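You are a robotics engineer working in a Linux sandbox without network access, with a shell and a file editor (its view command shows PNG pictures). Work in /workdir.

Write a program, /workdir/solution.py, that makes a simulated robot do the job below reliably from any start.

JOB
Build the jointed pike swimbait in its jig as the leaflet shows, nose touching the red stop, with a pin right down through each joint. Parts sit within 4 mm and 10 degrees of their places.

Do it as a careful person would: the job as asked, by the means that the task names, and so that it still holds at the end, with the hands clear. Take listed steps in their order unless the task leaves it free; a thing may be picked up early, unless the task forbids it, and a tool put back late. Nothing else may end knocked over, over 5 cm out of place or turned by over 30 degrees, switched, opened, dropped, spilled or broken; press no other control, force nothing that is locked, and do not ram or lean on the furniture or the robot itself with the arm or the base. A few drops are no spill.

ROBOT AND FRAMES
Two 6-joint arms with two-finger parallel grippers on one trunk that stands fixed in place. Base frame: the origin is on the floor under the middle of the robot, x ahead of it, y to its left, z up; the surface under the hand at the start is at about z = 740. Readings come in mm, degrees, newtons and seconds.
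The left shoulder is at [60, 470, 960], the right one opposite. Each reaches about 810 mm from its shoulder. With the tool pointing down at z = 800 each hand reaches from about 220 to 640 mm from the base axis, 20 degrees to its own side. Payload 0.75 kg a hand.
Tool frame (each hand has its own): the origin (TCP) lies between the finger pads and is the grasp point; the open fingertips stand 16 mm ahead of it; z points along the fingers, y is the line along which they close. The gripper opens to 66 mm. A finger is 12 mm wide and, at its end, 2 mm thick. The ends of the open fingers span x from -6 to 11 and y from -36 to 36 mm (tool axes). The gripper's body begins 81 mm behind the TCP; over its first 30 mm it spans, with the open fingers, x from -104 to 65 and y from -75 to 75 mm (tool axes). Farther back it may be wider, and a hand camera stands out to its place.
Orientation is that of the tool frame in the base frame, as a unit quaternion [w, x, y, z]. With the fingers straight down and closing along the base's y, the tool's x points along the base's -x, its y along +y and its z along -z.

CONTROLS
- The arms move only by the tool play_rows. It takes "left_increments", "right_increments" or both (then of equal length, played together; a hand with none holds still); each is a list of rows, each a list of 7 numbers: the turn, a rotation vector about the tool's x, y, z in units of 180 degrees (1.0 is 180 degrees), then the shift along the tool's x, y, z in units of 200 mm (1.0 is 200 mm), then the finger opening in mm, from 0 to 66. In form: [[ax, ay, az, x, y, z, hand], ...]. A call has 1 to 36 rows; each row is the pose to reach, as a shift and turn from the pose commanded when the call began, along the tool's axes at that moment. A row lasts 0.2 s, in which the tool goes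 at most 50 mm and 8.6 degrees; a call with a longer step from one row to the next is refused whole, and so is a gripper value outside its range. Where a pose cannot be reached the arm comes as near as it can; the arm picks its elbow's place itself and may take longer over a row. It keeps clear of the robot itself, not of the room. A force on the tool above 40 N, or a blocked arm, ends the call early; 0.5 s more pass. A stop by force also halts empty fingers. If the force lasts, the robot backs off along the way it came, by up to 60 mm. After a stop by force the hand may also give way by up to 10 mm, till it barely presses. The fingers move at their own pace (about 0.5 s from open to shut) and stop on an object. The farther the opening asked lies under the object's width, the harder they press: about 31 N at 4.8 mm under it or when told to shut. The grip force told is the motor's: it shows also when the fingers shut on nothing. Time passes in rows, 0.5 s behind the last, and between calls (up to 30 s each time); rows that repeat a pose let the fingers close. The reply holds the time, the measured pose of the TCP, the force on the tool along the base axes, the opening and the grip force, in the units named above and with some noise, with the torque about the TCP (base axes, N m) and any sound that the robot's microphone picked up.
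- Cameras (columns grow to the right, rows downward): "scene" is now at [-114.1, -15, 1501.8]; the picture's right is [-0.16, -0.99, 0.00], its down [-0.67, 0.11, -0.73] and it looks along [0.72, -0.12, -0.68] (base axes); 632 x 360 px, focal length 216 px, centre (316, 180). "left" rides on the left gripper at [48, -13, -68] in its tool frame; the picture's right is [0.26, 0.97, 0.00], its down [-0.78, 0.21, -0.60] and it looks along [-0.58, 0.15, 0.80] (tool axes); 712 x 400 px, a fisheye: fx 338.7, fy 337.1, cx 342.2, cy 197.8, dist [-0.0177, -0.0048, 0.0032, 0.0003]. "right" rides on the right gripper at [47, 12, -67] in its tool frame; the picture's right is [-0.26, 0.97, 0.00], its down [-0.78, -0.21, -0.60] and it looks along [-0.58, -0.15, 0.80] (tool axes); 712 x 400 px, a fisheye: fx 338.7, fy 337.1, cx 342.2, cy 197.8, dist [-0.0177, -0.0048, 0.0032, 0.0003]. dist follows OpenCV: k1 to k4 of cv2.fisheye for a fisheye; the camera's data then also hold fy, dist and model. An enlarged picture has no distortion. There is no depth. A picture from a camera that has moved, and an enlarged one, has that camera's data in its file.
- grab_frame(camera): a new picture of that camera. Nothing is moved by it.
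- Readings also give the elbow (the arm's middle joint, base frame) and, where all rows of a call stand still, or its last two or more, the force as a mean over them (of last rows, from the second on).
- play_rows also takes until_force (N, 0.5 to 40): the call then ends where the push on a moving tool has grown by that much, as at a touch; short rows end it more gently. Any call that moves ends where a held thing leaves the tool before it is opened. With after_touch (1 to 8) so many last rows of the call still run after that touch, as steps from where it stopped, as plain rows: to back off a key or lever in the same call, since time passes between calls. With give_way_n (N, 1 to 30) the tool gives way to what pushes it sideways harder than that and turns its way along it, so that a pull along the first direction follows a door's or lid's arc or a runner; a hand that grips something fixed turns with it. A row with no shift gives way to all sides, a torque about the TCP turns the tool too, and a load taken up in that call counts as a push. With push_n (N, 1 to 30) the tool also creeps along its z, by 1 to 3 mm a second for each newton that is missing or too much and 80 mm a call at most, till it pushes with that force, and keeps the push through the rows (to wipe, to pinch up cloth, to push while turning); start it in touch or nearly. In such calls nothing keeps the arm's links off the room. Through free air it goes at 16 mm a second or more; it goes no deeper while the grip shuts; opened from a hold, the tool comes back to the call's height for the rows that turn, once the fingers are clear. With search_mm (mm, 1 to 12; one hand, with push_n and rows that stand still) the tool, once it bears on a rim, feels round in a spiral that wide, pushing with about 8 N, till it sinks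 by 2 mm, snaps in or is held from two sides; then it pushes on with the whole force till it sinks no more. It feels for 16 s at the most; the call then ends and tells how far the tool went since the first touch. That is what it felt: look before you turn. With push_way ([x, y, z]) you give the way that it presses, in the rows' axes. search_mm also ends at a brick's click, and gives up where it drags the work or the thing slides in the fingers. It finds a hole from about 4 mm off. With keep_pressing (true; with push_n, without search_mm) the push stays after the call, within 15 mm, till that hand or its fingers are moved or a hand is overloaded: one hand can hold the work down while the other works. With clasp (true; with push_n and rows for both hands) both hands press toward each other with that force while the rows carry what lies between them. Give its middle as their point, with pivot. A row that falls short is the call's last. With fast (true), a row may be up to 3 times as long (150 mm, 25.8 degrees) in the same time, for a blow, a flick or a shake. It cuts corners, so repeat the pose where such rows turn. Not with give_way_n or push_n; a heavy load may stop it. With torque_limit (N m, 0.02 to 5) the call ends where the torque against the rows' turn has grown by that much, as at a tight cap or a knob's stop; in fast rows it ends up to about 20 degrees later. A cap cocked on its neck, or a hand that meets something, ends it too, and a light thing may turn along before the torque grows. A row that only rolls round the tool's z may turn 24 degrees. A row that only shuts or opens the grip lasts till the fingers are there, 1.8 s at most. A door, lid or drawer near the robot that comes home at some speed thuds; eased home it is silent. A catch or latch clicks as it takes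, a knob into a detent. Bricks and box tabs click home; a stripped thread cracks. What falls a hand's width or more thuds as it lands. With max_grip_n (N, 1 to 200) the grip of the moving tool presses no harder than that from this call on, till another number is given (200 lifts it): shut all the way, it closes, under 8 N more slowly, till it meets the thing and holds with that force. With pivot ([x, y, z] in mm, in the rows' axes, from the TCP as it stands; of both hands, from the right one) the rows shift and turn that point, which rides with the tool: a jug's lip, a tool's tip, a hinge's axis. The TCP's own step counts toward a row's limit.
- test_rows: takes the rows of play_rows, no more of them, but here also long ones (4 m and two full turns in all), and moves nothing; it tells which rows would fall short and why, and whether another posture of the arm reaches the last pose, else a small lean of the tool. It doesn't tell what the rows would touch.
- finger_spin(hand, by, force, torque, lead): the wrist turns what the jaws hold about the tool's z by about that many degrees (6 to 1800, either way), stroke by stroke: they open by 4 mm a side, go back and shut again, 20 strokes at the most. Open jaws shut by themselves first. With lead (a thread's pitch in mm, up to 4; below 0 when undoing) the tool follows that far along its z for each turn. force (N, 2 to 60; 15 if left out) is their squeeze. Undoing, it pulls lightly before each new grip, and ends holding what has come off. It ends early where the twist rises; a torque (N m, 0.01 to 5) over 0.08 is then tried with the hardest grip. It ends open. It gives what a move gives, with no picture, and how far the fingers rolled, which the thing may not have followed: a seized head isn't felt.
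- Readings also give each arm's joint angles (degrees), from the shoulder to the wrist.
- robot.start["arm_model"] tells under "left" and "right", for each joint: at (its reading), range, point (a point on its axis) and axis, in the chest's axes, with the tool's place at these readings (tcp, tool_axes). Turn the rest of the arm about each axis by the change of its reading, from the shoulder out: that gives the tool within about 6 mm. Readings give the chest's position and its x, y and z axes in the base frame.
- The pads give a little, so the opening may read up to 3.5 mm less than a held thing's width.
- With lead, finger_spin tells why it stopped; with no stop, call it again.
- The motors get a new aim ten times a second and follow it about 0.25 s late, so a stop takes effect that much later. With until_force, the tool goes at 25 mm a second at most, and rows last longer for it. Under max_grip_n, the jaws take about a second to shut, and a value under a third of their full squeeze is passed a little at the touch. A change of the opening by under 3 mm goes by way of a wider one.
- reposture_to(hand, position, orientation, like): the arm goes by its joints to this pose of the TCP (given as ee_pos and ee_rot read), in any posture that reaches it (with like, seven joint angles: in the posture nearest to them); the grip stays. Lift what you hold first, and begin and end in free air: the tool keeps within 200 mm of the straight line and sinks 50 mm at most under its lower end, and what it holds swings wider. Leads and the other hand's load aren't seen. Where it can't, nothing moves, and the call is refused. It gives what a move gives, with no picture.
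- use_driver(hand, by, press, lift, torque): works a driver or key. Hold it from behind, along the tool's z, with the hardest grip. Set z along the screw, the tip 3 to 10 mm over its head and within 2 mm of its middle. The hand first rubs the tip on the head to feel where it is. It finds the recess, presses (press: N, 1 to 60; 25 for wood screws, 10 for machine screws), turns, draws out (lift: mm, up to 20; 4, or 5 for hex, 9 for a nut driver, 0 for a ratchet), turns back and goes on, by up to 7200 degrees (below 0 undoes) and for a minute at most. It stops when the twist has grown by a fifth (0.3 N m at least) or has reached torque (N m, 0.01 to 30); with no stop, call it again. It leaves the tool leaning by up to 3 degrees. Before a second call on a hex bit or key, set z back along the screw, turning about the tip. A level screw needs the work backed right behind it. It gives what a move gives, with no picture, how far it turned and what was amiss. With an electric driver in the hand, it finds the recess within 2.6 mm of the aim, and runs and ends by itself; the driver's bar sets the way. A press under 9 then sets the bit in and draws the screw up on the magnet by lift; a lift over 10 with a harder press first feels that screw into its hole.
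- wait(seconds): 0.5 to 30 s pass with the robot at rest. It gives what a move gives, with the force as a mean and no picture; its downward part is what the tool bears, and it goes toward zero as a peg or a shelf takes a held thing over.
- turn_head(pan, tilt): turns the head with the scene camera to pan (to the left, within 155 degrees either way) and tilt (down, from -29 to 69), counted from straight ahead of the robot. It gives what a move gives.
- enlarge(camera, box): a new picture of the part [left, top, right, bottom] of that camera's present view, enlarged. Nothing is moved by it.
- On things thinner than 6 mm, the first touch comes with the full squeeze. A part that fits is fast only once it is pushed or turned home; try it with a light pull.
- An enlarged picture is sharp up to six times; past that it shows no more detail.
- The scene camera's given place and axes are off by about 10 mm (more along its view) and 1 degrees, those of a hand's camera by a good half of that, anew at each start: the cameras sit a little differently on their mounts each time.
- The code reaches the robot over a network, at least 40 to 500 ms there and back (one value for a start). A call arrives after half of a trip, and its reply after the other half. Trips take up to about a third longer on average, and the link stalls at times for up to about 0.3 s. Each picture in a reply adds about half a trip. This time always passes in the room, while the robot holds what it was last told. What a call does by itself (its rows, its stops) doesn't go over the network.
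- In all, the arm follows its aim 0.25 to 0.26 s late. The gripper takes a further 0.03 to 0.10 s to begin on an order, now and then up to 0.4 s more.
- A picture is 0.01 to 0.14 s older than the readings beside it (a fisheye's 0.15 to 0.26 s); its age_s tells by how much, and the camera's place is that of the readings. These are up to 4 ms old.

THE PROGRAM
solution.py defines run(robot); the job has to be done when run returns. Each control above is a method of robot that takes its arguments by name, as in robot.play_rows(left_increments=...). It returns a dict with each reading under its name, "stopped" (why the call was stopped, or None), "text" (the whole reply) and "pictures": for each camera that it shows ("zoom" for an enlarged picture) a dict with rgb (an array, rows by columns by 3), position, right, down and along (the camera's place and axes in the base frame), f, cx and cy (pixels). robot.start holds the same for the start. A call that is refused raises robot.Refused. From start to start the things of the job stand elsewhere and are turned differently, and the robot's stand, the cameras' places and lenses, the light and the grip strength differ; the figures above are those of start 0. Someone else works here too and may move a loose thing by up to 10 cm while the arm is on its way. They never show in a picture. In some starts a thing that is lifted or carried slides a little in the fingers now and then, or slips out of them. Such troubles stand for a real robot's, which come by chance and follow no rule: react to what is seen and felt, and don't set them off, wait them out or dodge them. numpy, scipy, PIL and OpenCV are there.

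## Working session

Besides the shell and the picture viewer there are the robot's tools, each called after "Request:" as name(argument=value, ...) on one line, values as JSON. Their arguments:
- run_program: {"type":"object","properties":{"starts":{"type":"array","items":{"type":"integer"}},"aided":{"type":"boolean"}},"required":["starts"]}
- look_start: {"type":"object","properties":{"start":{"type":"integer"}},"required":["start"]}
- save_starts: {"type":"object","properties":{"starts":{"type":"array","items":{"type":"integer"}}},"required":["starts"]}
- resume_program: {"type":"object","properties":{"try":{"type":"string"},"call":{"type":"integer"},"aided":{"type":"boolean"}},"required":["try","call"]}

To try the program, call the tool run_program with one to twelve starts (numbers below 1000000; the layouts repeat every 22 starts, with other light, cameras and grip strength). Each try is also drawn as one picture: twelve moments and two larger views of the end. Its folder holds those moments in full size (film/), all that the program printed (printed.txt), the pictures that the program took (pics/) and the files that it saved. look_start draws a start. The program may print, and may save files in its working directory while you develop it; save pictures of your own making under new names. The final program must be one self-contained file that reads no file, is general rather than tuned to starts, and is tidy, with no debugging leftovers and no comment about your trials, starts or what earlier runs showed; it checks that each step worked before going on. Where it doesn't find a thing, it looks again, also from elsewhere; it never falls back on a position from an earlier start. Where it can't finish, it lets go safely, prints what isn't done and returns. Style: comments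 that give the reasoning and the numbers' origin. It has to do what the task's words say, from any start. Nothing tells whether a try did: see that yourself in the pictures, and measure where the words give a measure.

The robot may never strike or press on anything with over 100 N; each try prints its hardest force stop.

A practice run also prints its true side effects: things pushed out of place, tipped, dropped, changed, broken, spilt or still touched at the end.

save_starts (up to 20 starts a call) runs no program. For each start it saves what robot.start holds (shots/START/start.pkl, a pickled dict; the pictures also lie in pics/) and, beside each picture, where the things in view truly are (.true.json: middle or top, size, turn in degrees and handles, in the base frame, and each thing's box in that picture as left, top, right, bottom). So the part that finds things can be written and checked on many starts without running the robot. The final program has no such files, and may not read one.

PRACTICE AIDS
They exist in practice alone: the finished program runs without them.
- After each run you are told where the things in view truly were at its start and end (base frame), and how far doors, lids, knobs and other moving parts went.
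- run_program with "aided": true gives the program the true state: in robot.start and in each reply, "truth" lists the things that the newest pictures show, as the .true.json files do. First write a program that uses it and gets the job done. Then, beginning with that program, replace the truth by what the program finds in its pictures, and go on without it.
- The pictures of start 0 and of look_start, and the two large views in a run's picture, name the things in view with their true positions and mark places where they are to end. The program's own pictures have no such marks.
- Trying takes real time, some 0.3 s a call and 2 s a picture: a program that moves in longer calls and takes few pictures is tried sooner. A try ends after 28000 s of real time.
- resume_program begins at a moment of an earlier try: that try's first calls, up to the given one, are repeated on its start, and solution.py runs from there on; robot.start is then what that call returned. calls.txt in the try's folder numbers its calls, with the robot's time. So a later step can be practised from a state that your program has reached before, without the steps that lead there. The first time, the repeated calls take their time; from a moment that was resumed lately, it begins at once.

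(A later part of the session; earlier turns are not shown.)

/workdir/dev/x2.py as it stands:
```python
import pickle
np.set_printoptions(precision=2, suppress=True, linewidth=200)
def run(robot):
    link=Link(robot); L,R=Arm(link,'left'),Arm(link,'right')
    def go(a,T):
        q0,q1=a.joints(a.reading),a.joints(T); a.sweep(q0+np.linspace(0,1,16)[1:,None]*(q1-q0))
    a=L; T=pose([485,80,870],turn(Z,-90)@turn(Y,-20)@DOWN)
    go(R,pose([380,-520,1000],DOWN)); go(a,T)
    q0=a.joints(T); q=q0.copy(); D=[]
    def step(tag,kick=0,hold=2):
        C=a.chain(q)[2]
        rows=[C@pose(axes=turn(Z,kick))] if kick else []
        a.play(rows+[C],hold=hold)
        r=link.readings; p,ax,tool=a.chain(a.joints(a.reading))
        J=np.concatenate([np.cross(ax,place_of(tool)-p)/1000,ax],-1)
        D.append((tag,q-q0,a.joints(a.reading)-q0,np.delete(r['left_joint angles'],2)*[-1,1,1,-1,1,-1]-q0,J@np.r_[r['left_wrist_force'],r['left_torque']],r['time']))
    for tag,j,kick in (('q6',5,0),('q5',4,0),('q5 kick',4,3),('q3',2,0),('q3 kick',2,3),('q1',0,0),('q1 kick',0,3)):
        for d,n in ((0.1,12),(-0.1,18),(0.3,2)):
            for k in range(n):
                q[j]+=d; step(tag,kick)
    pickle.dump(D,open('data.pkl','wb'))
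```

View /workdir/pics/m.png

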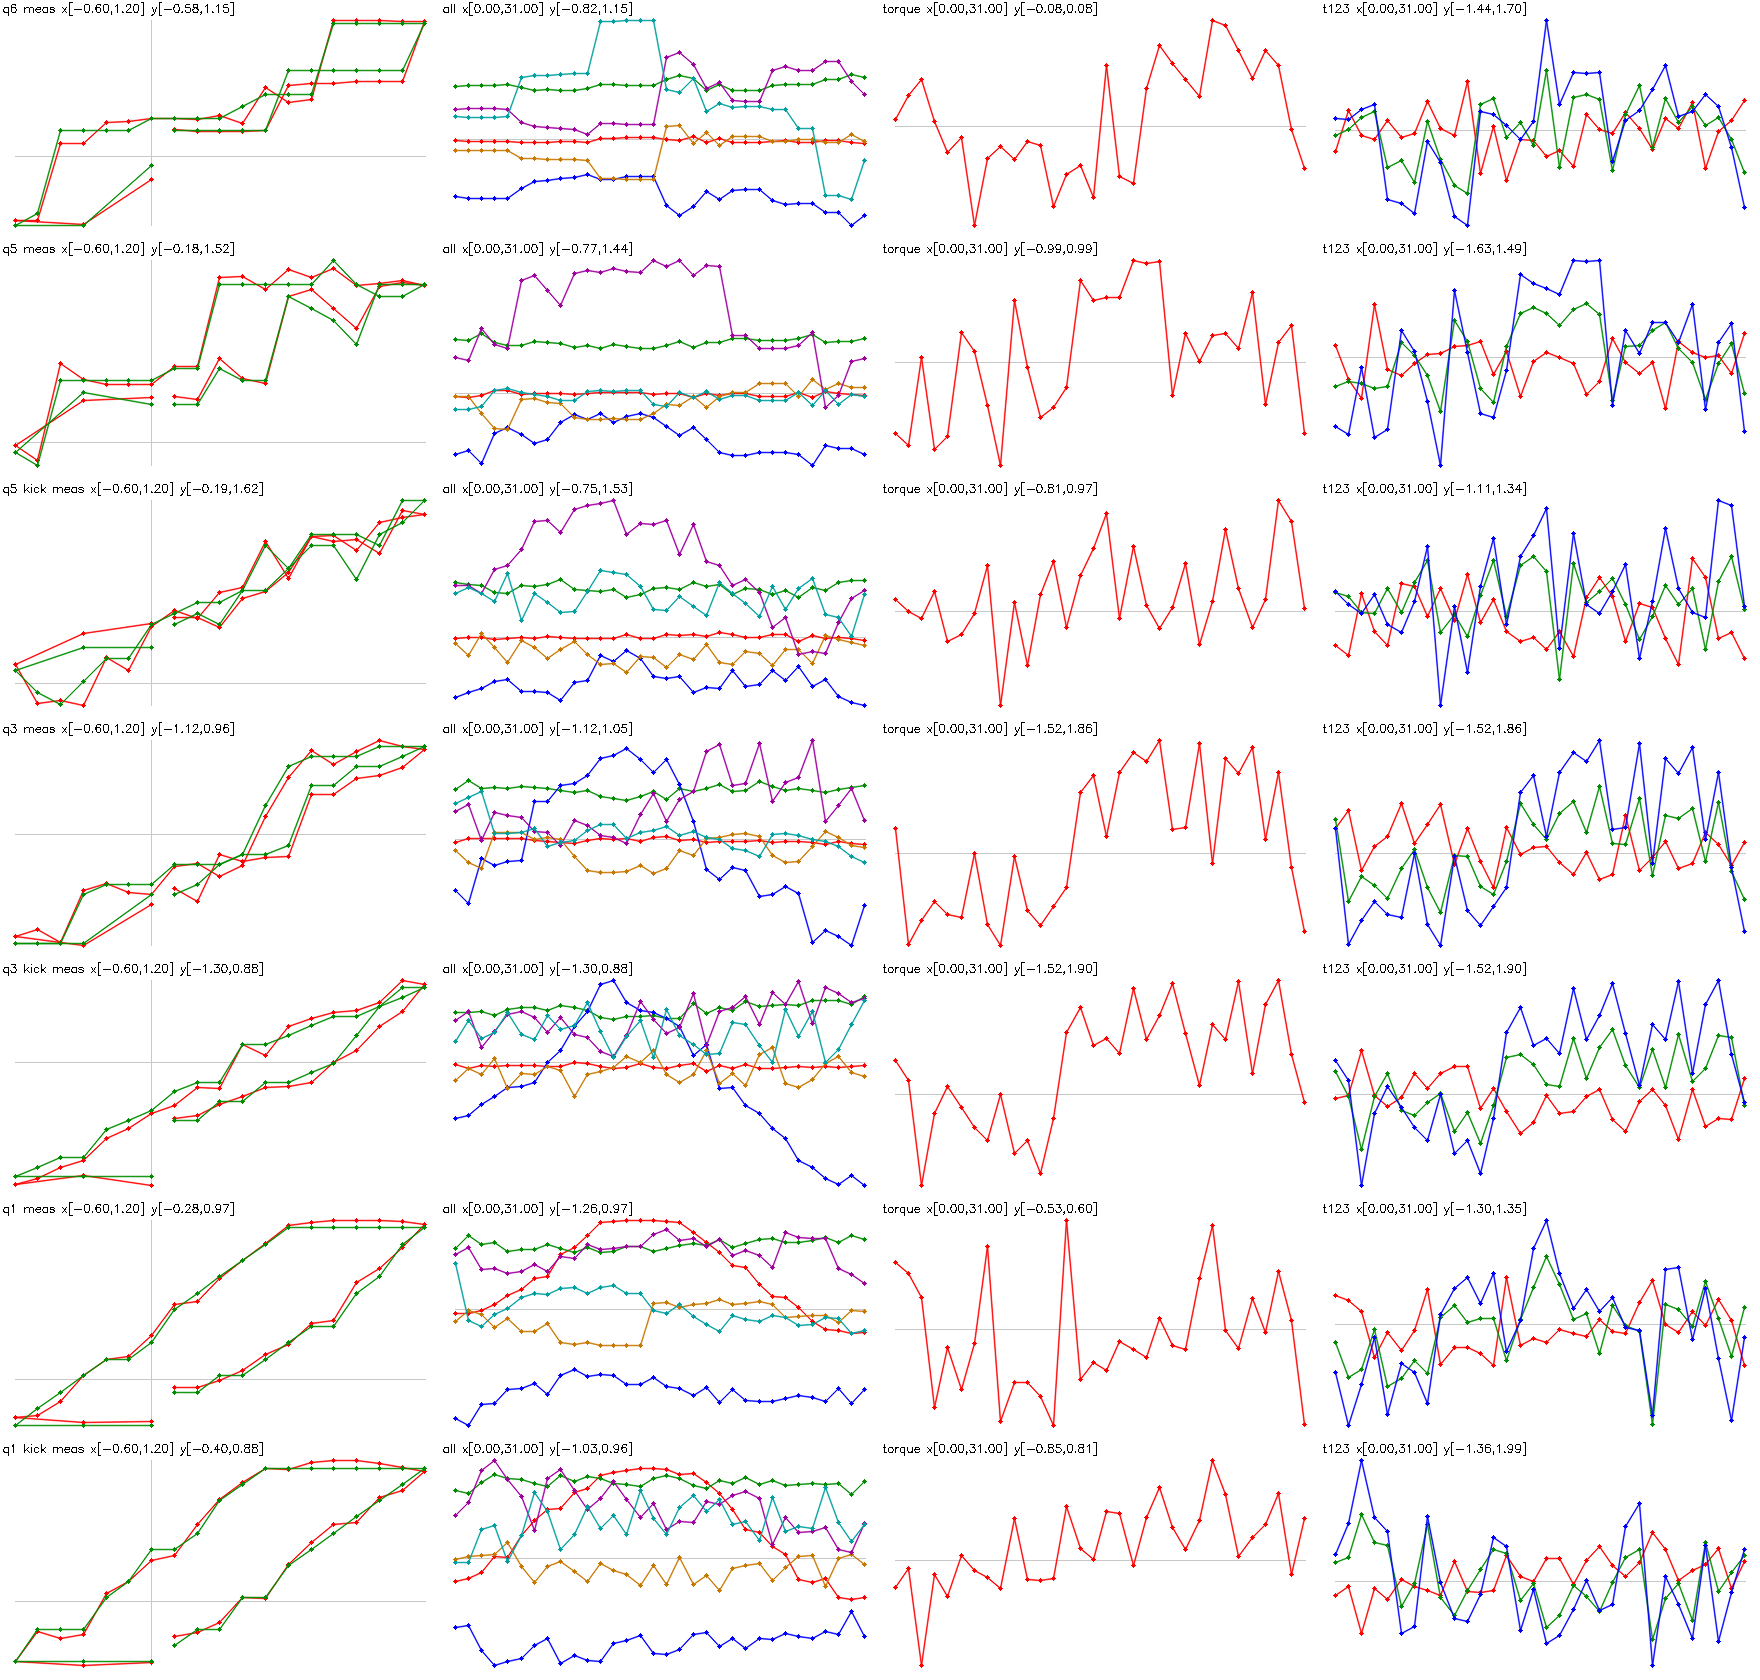

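```bash
cd /workdir && ls -l --time-style=full-iso runs/010_start0 runs/011_start0 dev/x1.py dev/x2.py | cut -c30-; python3 - <<'E'
import pickle, numpy as np
np.set_printoptions(precision=2, suppress=True, linewidth=200)
D=pickle.load(open('runs/011_start0/data.pkl','rb'))
for d in D[:24]+D[160:180]: print(d[0],d[1].max() if abs(d[1].max())>1e-6 else d[1].min().round(2),d[2],d[4])
E
sed -n 1,40p dev/e2.py; cat runs/004_start0/printed.txt | cut -c1-150 | head -60
```

```text
 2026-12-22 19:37:02.367788954 +0000 dev/x1.py
 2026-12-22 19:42:32.117577049 +0000 dev/x2.py



225 1970-01-01 00:00:00.000000000 +0000 calls.txt
096 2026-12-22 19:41:17.782377641 +0000 film
026 1970-01-01 00:00:00.000000000 +0000 film.png
096 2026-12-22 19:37:45.915195831 +0000 pics
676 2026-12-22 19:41:05.722377133 +0000 printed.txt
308 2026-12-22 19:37:45.303379444 +0000 solution.py



792 1970-01-01 00:00:00.000000000 +0000 calls.txt
749 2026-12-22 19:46:53.850391816 +0000 data.pkl
096 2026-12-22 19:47:07.386392387 +0000 film
560 1970-01-01 00:00:00.000000000 +0000 film.png
096 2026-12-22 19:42:51.192386053 +0000 pics
  0 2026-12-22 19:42:51.167062854 +0000 printed.txt
011 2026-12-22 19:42:50.608279775 +0000 solution.py
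q6 0.10000000000000142 [-0.01  0.51 -0.54 -0.1   0.3   0.23] [-0.31 -0.07  0.19 -0.08  0.21  0.01]
q6 0.20000000000000284 [-0.02  0.53 -0.57 -0.1   0.3   0.22] [0.32 0.01 0.18 0.12 0.14 0.02]
q6 0.30000000000000426 [-0.02  0.53 -0.57 -0.1   0.3   0.22] [-0.07  0.21  0.32  0.01  0.21  0.04]
q6 0.4000000000000057 [-0.02  0.53 -0.57 -0.1   0.3   0.22] [-0.13  0.29  0.4   0.02  0.2   0.  ]
q6 0.5000000000000071 [-0.02  0.53 -0.56 -0.1   0.29  0.22] [ 0.16 -0.56 -1.05 -0.12 -0.63 -0.02]
q6 0.6000000000000085 [-0.02  0.5  -0.47 -0.18  0.17  0.6 ] [-0.11 -0.46 -1.12 -0.14 -0.7  -0.01]
q6 0.70000000000001 [-0.02  0.48 -0.4  -0.18  0.13  0.62] [-0.04 -0.78 -1.27 -0.19 -0.71 -0.08]
q6 0.8000000000000114 [-0.02  0.49 -0.4  -0.19  0.12  0.62] [ 0.45  0.14 -0.17  0.14 -0.23 -0.02]
q6 0.9000000000000128 [-0.01  0.47 -0.37 -0.19  0.11  0.63] [ 0.04 -0.44 -0.48 -0.05 -0.23 -0.02]
q6 1.0000000000000142 [-0.01  0.48 -0.36 -0.19  0.1   0.64] [-0.08 -0.83 -1.31 -0.17 -0.74 -0.03]
q6 1.1000000000000156 [-0.03  0.49 -0.33 -0.2   0.05  0.64] [ 0.75 -0.96 -1.44  0.02 -0.81 -0.01]
q6 1.200000000000017 [ 0.01  0.53 -0.38 -0.38  0.15  1.14] [-0.66  0.4   0.29 -0.15  0.08 -0.01]
q6 1.1000000000000156 [ 0.01  0.53 -0.38 -0.38  0.15  1.14] [ 0.07  0.5   0.25  0.04 -0.02 -0.06]
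q6 1.0000000000000142 [ 0.02  0.52 -0.36 -0.38  0.14  1.15] [-0.77 -0.1   0.09 -0.22  0.15 -0.04]
q6 0.9000000000000128 [ 0.02  0.52 -0.36 -0.38  0.14  1.15] [-0.14  0.13 -0.13 -0.09 -0.13 -0.03]
q6 0.8000000000000114 [ 0.02  0.52 -0.36 -0.38  0.14  1.15] [-0.15 -0.23  0.14 -0.1   0.26 -0.06]
q6 0.70000000000001 [ 0.    0.58 -0.63  0.12  0.79  0.49] [-0.39  0.92  1.7   0.15  1.05  0.05]
q6 0.6000000000000085 [-0.01  0.62 -0.73  0.13  0.84  0.46] [-0.3  -0.56  0.41 -0.05  0.63 -0.04]
q6 0.5000000000000071 [ 0.04  0.59 -0.65 -0.04  0.73  0.59] [-0.55  0.52  0.9  -0.06  0.58 -0.04]
q6 0.4000000000000057 [-0.03  0.48 -0.5   0.07  0.49  0.28] [0.26 0.56 0.88 0.19 0.54 0.03]
q6 0.30000000000000426 [ 0.01  0.53 -0.57 -0.06  0.56  0.35] [0.02 0.48 0.89 0.13 0.61 0.06]
q6 0.20000000000000284 [-0.02  0.47 -0.49  0.04  0.38  0.31] [-0.03 -0.6  -0.47 -0.04 -0.11  0.05]
q6 0.10000000000000142 [-0.02  0.48 -0.48  0.03  0.37  0.32] [0.28 0.25 0.16 0.1  0.04 0.04]
q6 0.0 [-0.02  0.48 -0.48  0.03  0.37  0.32] [0.03 0.69 0.32 0.07 0.01 0.02]
q1 0.10000000000000142 [-0.05  0.65 -1.19 -0.13  0.59  0.49] [ 0.37 -0.23 -0.61  0.06 -0.46  0.04]
q1 0.20000000000000284 [-0.05  0.8  -1.26 -0.01  0.67 -0.12] [ 0.31 -0.69 -1.3  -0.02 -0.8   0.03]
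q1 0.30000000000000426 [-0.01  0.7  -1.04 -0.06  0.43 -0.18] [ 0.17 -0.57 -0.77 -0.05 -0.42 -0.02]
q1 0.4000000000000057 [ 0.05  0.73 -1.03 -0.2   0.44 -0.06] [-0.43 -0.06 -0.16 -0.15 -0.12 -0.06]
q1 0.5000000000000071 [ 0.15  0.63 -0.88 -0.1   0.39  0.01] [-0.1  -0.8  -1.16 -0.15 -0.65 -0.02]
q1 0.6000000000000085 [ 0.21  0.65 -0.86 -0.24  0.4   0.13] [-0.33 -0.7  -0.5  -0.17 -0.14 -0.03]
q1 0.70000000000001 [ 0.34  0.65 -0.81 -0.25  0.49  0.17] [-0.08 -0.46 -0.62 -0.04 -0.35  0.01]
q1 0.8000000000000114 [ 0.36  0.71 -0.93 -0.15  0.41  0.16] [ 0.46 -0.63 -1.02 -0.01 -0.59 -0.03]
q1 0.9000000000000128 [ 0.59  0.66 -0.71 -0.36  0.57  0.22] [-0.51  0.1   0.14 -0.1   0.06  0.01]
q1 1.0000000000000142 [ 0.68  0.62 -0.65 -0.39  0.56  0.24] [-0.29  0.24  0.47 -0.02  0.29 -0.02]
q1 1.1000000000000156 [ 0.8   0.67 -0.73 -0.36  0.7   0.17] [-0.29  0.03  0.6   0.02  0.48 -0.  ]
q1 1.200000000000017 [ 0.94  0.62 -0.71 -0.39  0.65  0.24] [-0.37  0.08  0.28 -0.07  0.24 -0.02]
q1 1.1000000000000156 [ 0.96  0.63 -0.72 -0.39  0.66  0.25] [-0.53  0.08  0.66 -0.06  0.6   0.02]
q1 1.0000000000000142 [ 0.97  0.68 -0.82 -0.4   0.69  0.17] [ 0.6  -0.46 -0.35  0.16 -0.1   0.03]
q1 0.9000000000000128 [ 0.97  0.68 -0.82 -0.4   0.69  0.17] [-0.27  0.06  0.05 -0.09  0.04  0.02]
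q1 0.8000000000000114 [ 0.97  0.63 -0.74  0.06  0.81 -0.02] [-0.18  0.47  0.99  0.16  0.65  0.06]
q1 0.70000000000001 [ 0.96  0.66 -0.84  0.07  0.87 -0.05] [-0.23  0.88  1.35  0.16  0.79  0.03]
q1 0.6000000000000085 [ 0.94  0.7  -0.86  0.02  0.75  0.05] [-0.07  0.51  0.66  0.12  0.37  0.07]
q1 0.5000000000000071 [ 0.83  0.71 -0.93  0.05  0.77 -0.08] [-0.11  0.07  0.21  0.07  0.21  0.07]
q1 0.4000000000000057 [ 0.72  0.69 -0.85  0.06  0.68 -0.17] [-0.15  0.14  0.46 -0.    0.35 -0.05]
def view(b, h, P, yaw, pitch, dist, size):
    R = Rz(yaw) @ Ry(pitch) @ DOWN
    s = 1 if h == 'right' else -1
    d = np.array([-0.72, -0.15 * s, 0.69]); d /= np.linalg.norm(d)
    p = np.asarray(P) - R @ (np.array([48, 13 * s, -68]) + d * dist)
    b.move(h, R, p, hold=2)
    zoom_at(b, h, P, size)
def run(robot):
    b = Bot(robot)
    b.move('right', DOWN, [330, -330, 1000])
    b.move('left', DOWN, [330, 380, 1000])
    b.call('turn_head', pan=0, tilt=48)
    r = b.move('left', Ry(-45) @ DOWN, [520, 130, 950], hold=3)
    b.call('grab_frame', camera='left')
    for box in ([190, 0, 310, 120], [290, 10, 410, 130], [390, 60, 510, 180], [190, 80, 310, 200], [280, 90, 400, 210], [360, 130, 480, 250], [240, 160, 360, 280], [110, 0, 230, 120]):
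        b.call('enlarge', camera='left', box=box)
    b.move('left', DOWN, [400, 200, 950])
    for P in ([467, 223, 773], [379, 300, 761], [585, 369, 772], [389, 1, 762]):
        for yaw, pitch in ((0, 25), (-70, 0), (70, 0), (-140, 0)):
            view(b, 'left', P, yaw, pitch, 190, 100)
        b.move('left', DOWN, b.cmd['left'][1] + [0, 0, 30])
    b.save()
move right None cmd [ 330. -330. 1000.] err [-0.1  2.2 -1.3] [0.34 0.46 0.11] F [3.3, 1.6, 1.5] w 66.2 None t 2.0 []
move left None cmd [ 330.  380. 1000.] err [ 1.7 -2.2  0.9] [-0.11  0.34  0.11] F [3.2, -1.5, 1.0] w 66.2 None t 4.2 []
move left None cmd [520. 130. 950.] err [-0.9  3.8 -0.2] [0.38 0.59 0.28] F [-2.7, 4.3, 0.1] w 66.2 None t 8.9 []
move left None cmd [400. 200. 950.] err [ 0.3 -4.  -3.3] [ 0.    0.11 -0.23] F [4.1, -3.1, 0.8] w 66.2 None t 14.4 []
move left None cmd [413.76 207.74 866.23] err [-0.96 -2.34  0.57] [-0.22  0.07  0.05] F [-4.1, 2.2, 0.8] w 66.2 None t 16.4 []
move left None cmd [422.68 300.15 835.  ] err [-0.78 -4.35 -4.6 ] [0.02 0.83 0.2 ] F [4.4, -2.2, -1.6] w 66.2 None t 20.1 []
move left None cmd [451.36 135.41 835.  ] err [0.14 1.99 0.7 ] [-0.29  0.22 -0.11] F [-4.8, 3.8, 0.9] w 66.2 None t 25.8 []
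move left None cmd [524.34 291.03 835.  ] err [-38.14 -80.03  -7.9 ] [ -0.84   0.87 -75.64] F [5.6, -3.9, -1.4] w 66.2 None t 29.3 []
move left None cmd [524.34 291.03 865.  ] err [-38.14 -79.13 -38.5 ] [  1.37   1.06 144.83] F [3.6, -1.8, -1.3] w 66.2 None t 30.7 []
move left None cmd [325.76 284.74 854.23] err [ 310.14 -167.94  -37.13] [  5.33  -0.03 144.86] F [-2.5, 1.1, -0.2] w 66.2 None t 32.7 []
move left None cmd [334.68 377.15 823.  ] err [ 298.92 -260.95  -12.9 ] [  15.8   -23.1  -145.49] F [7.1, -3.9, -3.3] w 66.2 None t 34.0 []
move left None cmd [363.36 212.41 823.  ] err [263.64 -90.91 -13.5 ] [-22.4   -4.33  75.01] F [0.5, -0.7, -0.5] w 66.2 None t 35.5 []
move left None cmd [436.34 368.03 823.  ] err [ 190.86 -246.23  -14.2 ] [ -2.07 -22.83 -72.68] F [7.5, -5.5, -0.9] w 66.2 None t 37.0 []
move left None cmd [436.34 368.03 853.  ] err [ 190.76 -244.63  -45.3 ] [-25.51  13.06 144.79] F [8.7, -5.8, -0.6] w 66.2 None t 38.3 []
move left None cmd [531.76 353.74 865.23] err [  39.14 -180.74  -76.13] [-19.61  11.62 145.47] F [3.9, -3.4, -3.7] w 66.2 None t 39.9 []
move left None cmd [540.68 446.15 834.  ] err [   8.92 -329.25  -45.7 ] [-24.81  11.85 148.3 ] F [1.9, 6.4, 9.0] w 64.9 None t 43.7 []
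move left None cmd [569.36 281.41 834.  ] err [ -10.96 -116.81  -65.9 ] [-21.7   -0.5   80.79] F [3.9, -5.3, 6.7] w 65.4 None t 47.2 []
move left None cmd [642.34 437.03 834.  ] err [ -83.94 -268.83  -65.2 ] [ -5.45 -20.66 -65.94] F [4.2, -5.9, 5.9] w 65.4 None t 48.5 []
move left None cmd [642.34 437.03 864.  ] err [ -83.74 -267.53  -94.7 ] [-22.39  17.15 152.46] F [2.0, -3.9, 7.5] w 65.4 None t 49.8 []
move left None cmd [335.76 -14.26 855.23] err [374.24 291.16 -83.93] [  1.4   11.71 154.47] F [-4.2, 0.5, 3.7] w 66.0 None t 51.8 []
move left None cmd [344.68  78.15 824.  ] err [361.22 198.95 -56.8 ] [  13.65  -30.61 -133.16] F [-2.3, 0.3, 1.1] w 66.1 None t 53.2 []
move left None cmd [373.36 -86.59 824.  ] err [317.04 369.79 -62.5 ] [-31.67   2.73 100.54] F [10.7, -3.3, 4.5] w 65.9 None t 55.1 []
move left None cmd [446.34  69.03 824.  ] err [242.36 215.17 -62.2 ] [-10.47 -27.22 -45.07] F [10.4, -2.7, 4.1] w 65.9 None t 56.4 []
move left None cmd [446.34  69.03 854.  ] err [242.06 215.57 -92.  ] [-32.14  28.65 169.1 ] F [5.1, -1.4, 4.8] w 65.8 None t 57.8 []
```

```bash
cd /workdir && ls && wc -l src/*.py && cat src/a_geometry.py src/b_shape.py
```

```text
dev
pics
runs
shots
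solution.py
src
start0
tr.py
  101 src/a_geometry.py
  178 src/b_shape.py
  129 src/c_parts.py
  231 src/d_vision.py
  282 src/e_arm.py
  921 total
import itertools

import cv2
import numpy as np
from scipy.linalg import block_diag
from scipy.spatial import ConvexHull
from scipy.spatial.transform import Rotation

# ---------------------------------------------------------------------------------------------
# Poses are 4 x 4 matrices, or stacks of them. Lengths are mm; angles are degrees, except in
# rotation vectors. A twist is a shift and a rotation vector, both along the room's axes.
# ---------------------------------------------------------------------------------------------

X, Y, Z = np.eye(3)


def norm(vectors):
    return np.linalg.norm(vectors, axis=-1)


def unit(vectors):
    vectors = np.asarray(vectors, float)
    return vectors / (norm(vectors)[..., None] + 1e-12)


def pose(place=(0, 0, 0), axes=np.eye(3)):
    result = np.zeros(np.broadcast_shapes(np.shape(place)[:-1], np.shape(axes)[:-2]) + (4, 4))
    result[..., :3, :3], result[..., :3, 3], result[..., 3, 3] = axes, place, 1
    return result


def place_of(frame):
    return frame[..., :3, 3]


def axes_of(frame):
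    return frame[..., :3, :3]


def turn(axis, degrees):
    """The rotation about a unit axis, as a 3 x 3 matrix."""
    x, y, z = axis
    cross = np.array([[0, -z, y], [z, 0, -x], [-y, x, 0]])
    angle = np.radians(degrees)[..., None, None]
    return np.eye(3) + np.sin(angle) * cross + (1 - np.cos(angle)) * (cross @ cross)


def spin(vectors):
    return Rotation.from_rotvec(np.reshape(vectors, (-1, 3))).as_matrix().reshape(np.shape(vectors) + (3,))


def rotation_vector(frame):
    return Rotation.from_matrix(axes_of(frame)).as_rotvec()


def angle_between(a, b):
    cosine = (np.sum(axes_of(a) * axes_of(b), (-1, -2)) - 1) / 2
    return np.degrees(np.arccos(np.clip(cosine, -1, 1)))


def angle_of(u, v):
    return np.degrees(np.arccos(np.clip(np.sum(unit(u) * unit(v), -1), -1, 1)))


def inverse(frame):
    return np.linalg.inv(frame)


def carry(frame, points):
    """The points, given in a frame, in the room. A stack of frames takes a list of points."""
    points = np.asarray(points, float)
    place = place_of(frame) if points.ndim == 1 else place_of(frame)[..., None, :]
    return points @ np.swapaxes(axes_of(frame), -1, -2) + place


def shifted(frame, offset):
    return pose(place_of(frame) + offset, axes_of(frame))


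def turned_about(frame, rotation, centre):
    arm = (place_of(frame) - centre)[..., None]
    return pose(centre + (rotation @ arm)[..., 0], rotation @ axes_of(frame))


def twisted(frame, twist, centre):
    return shifted(turned_about(frame, spin(twist[..., 3:]), centre), twist[..., :3])


def twist_between(old, new, point=(0, 0, 0)):
    """The twist that takes one pose to another, about a point given in their own frame."""
    return np.r_[carry(new, point) - carry(old, point), rotation_vector(new @ inverse(old))]


def between(a, b, shares):
    """Poses on the straight way from a to b."""
    return twisted(a, np.asarray(shares)[..., None] * twist_between(a, b), place_of(a))


def grid(*values):
    """All combinations of the values, one flat array for each."""
    return [column.ravel() for column in np.meshgrid(*values, indexing='ij')]

# ---------------------------------------------------------------------------------------------
# Shapes: convex solids less convex cuts. A shape tells which of its edges a camera sees.
# ---------------------------------------------------------------------------------------------


def planes_of(points):
    """The faces of the points' hull as rows [normal, offset]; inside, every row gives < 0."""
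    planes = ConvexHull(np.reshape(points, (-1, 3))).equations
    return planes[np.unique(planes.round(4) + 0.0, axis=0, return_index=True)[1]]


def span(planes, starts, ends):
    """The shares of the way from start to end at which each line enters and leaves a solid."""
    first = starts @ planes[:, :3].T + planes[:, 3]
    fall = first - (ends @ planes[:, :3].T + planes[:, 3])
    share = first / np.where(np.abs(fall) < 1e-9, 1e-9, fall)
    inward = fall > -1e-9
    return np.where(inward, share, 0).max(1), np.where(inward, 1, share).min(1)


def circle(u, v, radius, corners=24):
    angles = np.linspace(0, 2 * np.pi, corners, endpoint=False)
    return np.c_[u + radius * np.cos(angles), v + radius * np.sin(angles)]


def rectangle(u0, u1, v0, v1):
    return np.array([[u0, v0], [u1, v0], [u1, v1], [u0, v1]], float)


def ring(outline, axis, level):
    """A flat outline, given in the two other coordinates, set at a level of an axis (0 to 2)."""
    return np.insert(np.asarray(outline, float), axis, level, axis=1)


class Shape:
    SKIN = 0.25  # mm by which solids shrink in the test of sight, so that an edge can't hide itself
    WAYS = unit([way for way in itertools.product((-1, 0, 1), repeat=3) if any(way)])

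    def __init__(self, spacing=1.0):
        self.spacing = spacing
        self.solids, self.cuts, self.skins, self.corners = [], [], [], []
        self.edges = np.zeros((0, 6))

    def dots(self, line, closed):
        """Evenly spaced points on a polyline, each with the line's direction there."""
        line = np.vstack([line, line[:1]]) if closed else np.asarray(line, float)
        run = np.r_[0, np.cumsum(norm(np.diff(line, axis=0)))]
        count = max(1, int(round(run[-1] / self.spacing)))
        at = (np.arange(count) + 0.5) * run[-1] / count
        piece = np.searchsorted(run, at) - 1
        along = unit(line[piece + 1] - line[piece])
        return np.c_[line[piece] + along * (at - run[piece])[:, None], along]

    def add_edge(self, line, closed=False):
        self.edges = np.vstack([self.edges, self.dots(line, closed)])

    def add_solid(self, points):
        self.solids.append(planes_of(points))
        self.corners.append(np.reshape(points, (-1, 3)))

    def block(self, near, far):
        """A convex solid with sharp edges between two rings."""
        self.add_solid([near, far])
        self.add_edge(near, True)
        self.add_edge(far, True)
        for a, b in zip(near, far):
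            self.add_edge([a, b])

    def prism(self, outline, axis, low, high):
        self.block(ring(outline, axis, low), ring(outline, axis, high))

    def box(self, x0, x1, y0, y1, z0, z1):
        self.prism(rectangle(x0, x1, y0, y1), 2, z0, z1)

    def loft(self, rings, rims=(0, -1)):
        """A convex solid with a smooth skin over some rings; those in rims are sharp edges."""
        rings = np.asarray(rings, float)
        self.add_solid(rings)
        for index in rims:
            self.add_edge(rings[index], True)
        for a, b in zip(rings[:-1], rings[1:]):
            count = max(1, int(round(norm(b - a).mean() / self.spacing)))
            points = a + (b - a) * ((np.arange(count) + 0.5) / count)[:, None, None]
            normals = unit(np.cross(np.roll(points, -1, 1) - np.roll(points, 1, 1), b - a))
            self.skins.append(np.concatenate([points, normals], 2))

    def cut(self, outline, axis, low, high):
        """Takes a prism out of the solids given so far."""
        near, far = ring(outline, axis, low), ring(outline, axis, high)
        self.cuts.append(planes_of([near, far]))
        self.add_edge(near, True)
        self.add_edge(far, True)
        self.add_rims(self.dots(near, True), far[0] - near[0])
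        if len(outline) < 12:  # else it stands for a round hole
            for a, b, following in zip(near, far, np.roll(near, -1, 0)):
                self.add_edge([a, b])
                self.add_rims(self.dots([a, b], False), following - a)

    def add_rims(self, dots, sweep):
        """Adds the edges where a wall, swept from a line of dots, comes out through a solid's skin."""
        starts = [dots[:, :3] + step * dots[:, 3:] for step in (-0.05, 0.05)]
        for solid in self.solids:
            (enter0, leave0), (enter1, leave1) = (span(solid, s, s + sweep) for s in starts)
            for share0, share1 in ((enter0, enter1), (leave0, leave1)):
                a, b = starts[0] + share0[:, None] * sweep, starts[1] + share1[:, None] * sweep
                hit = (enter0 < leave0) & (enter1 < leave1) & (share0 > 0) & (share0 < 1) & (norm(b - a) < 0.15)
                self.edges = np.vstack([self.edges, np.c_[(a + b) / 2, unit(b - a)][hit]])

    @staticmethod
    def depth_in(pieces, points):
        """How deep each point lies in any of the convex pieces; outside it is negative."""
        depth = np.full(points.shape[:-1], -np.inf)
        for planes in pieces:
            depth = np.maximum(depth, -(points @ planes[:, :3].T + planes[:, 3]).max(-1))
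        return depth

    def holds(self, points):
        return (self.depth_in(self.solids, points) > -1e-3) & (self.depth_in(self.cuts, points) < 0)

    def done(self):
        """Drops the seams: round a true edge, the part fills neither all, half nor none of a circle."""
        along = self.edges[:, 3:]
        first = unit(np.cross(along, [0.31, 0.57, 0.76]))
        round_it = circle(0, 0, 0.35, 20)
        probes = (self.edges[:, None, :3] + round_it[:, :1] * first[:, None]
                  + round_it[:, 1:] * np.cross(along, first)[:, None])
        filled = self.holds(probes).sum(1)
        self.edges = self.edges[(filled > 1) & (filled < 19) & (abs(filled - 10) > 1)]
        self.reaches = np.array([(corners @ self.WAYS.T).max(0) for corners in self.corners])
        self.corners = np.vstack(self.corners)
        self.low, self.high = self.corners.min(0), self.corners.max(0)
        self.centre = (self.low + self.high) / 2
        self.radius = norm(self.corners - self.centre).max()
        return self

    def distance(self, points):
        """A lower bound on each point's distance: each solid counts as cut flat in 26 directions."""
        along = np.float32(points @ self.WAYS.T)
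        return np.min([(along - np.float32(reach)).max(-1) for reach in self.reaches], 0)

    def hides(self, points, eye):
        """Whether the shape lies between each point and the eye."""
        hidden = np.zeros(len(points), bool)
        sight = eye - points
        nearest = np.clip(np.sum((self.centre - points) * sight, 1) / np.sum(sight ** 2, 1), 0, 1)
        close = norm(points + nearest[:, None] * sight - self.centre) < self.radius
        points, margin = points[close], np.array([0, 0, 0, self.SKIN])
        gaps = [span(cut - margin, points, eye[None]) for cut in self.cuts]
        for solid in self.solids:
            enter, leave = span(solid + margin, points, eye[None])
            for share in [enter] + [end for _, end in gaps]:
                blocked = (share >= enter) & (share < leave)
                for begin, end in gaps:
                    blocked &= (share < begin) | (share >= end)
                hidden[close] |= blocked
        return hidden

    def outline(self, eye):
        """Points on edges and on the skins' horizons, each with the way across it as seen from the eye."""
        points, sight = [self.edges[:, :3]], unit(self.edges[:, :3] - eye)
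        across = [np.cross(sight, self.edges[:, 3:])]
        for skin in self.skins:
            facing = np.sum((skin[..., :3] - eye) * skin[..., 3:], -1)
            following = np.roll(facing, -1, 1)
            flips = facing * following < 0
            share = (facing[flips] / (facing[flips] - following[flips]))[:, None]
            horizon = skin[flips] * (1 - share) + np.roll(skin, -1, 1)[flips] * share
            horizon = horizon[self.depth_in(self.cuts, horizon[:, :3]) < 0]
            points.append(horizon[:, :3])
            across.append(horizon[:, 3:])
        points, across = np.vstack(points), np.vstack(across)
        # An edge that points at the eye has no direction in the picture.
        clear = norm(across) > 0.25
        points, across = points[clear], unit(across[clear])
        seen = ~self.hides(points, eye)
        return points[seen], across[seen]
```

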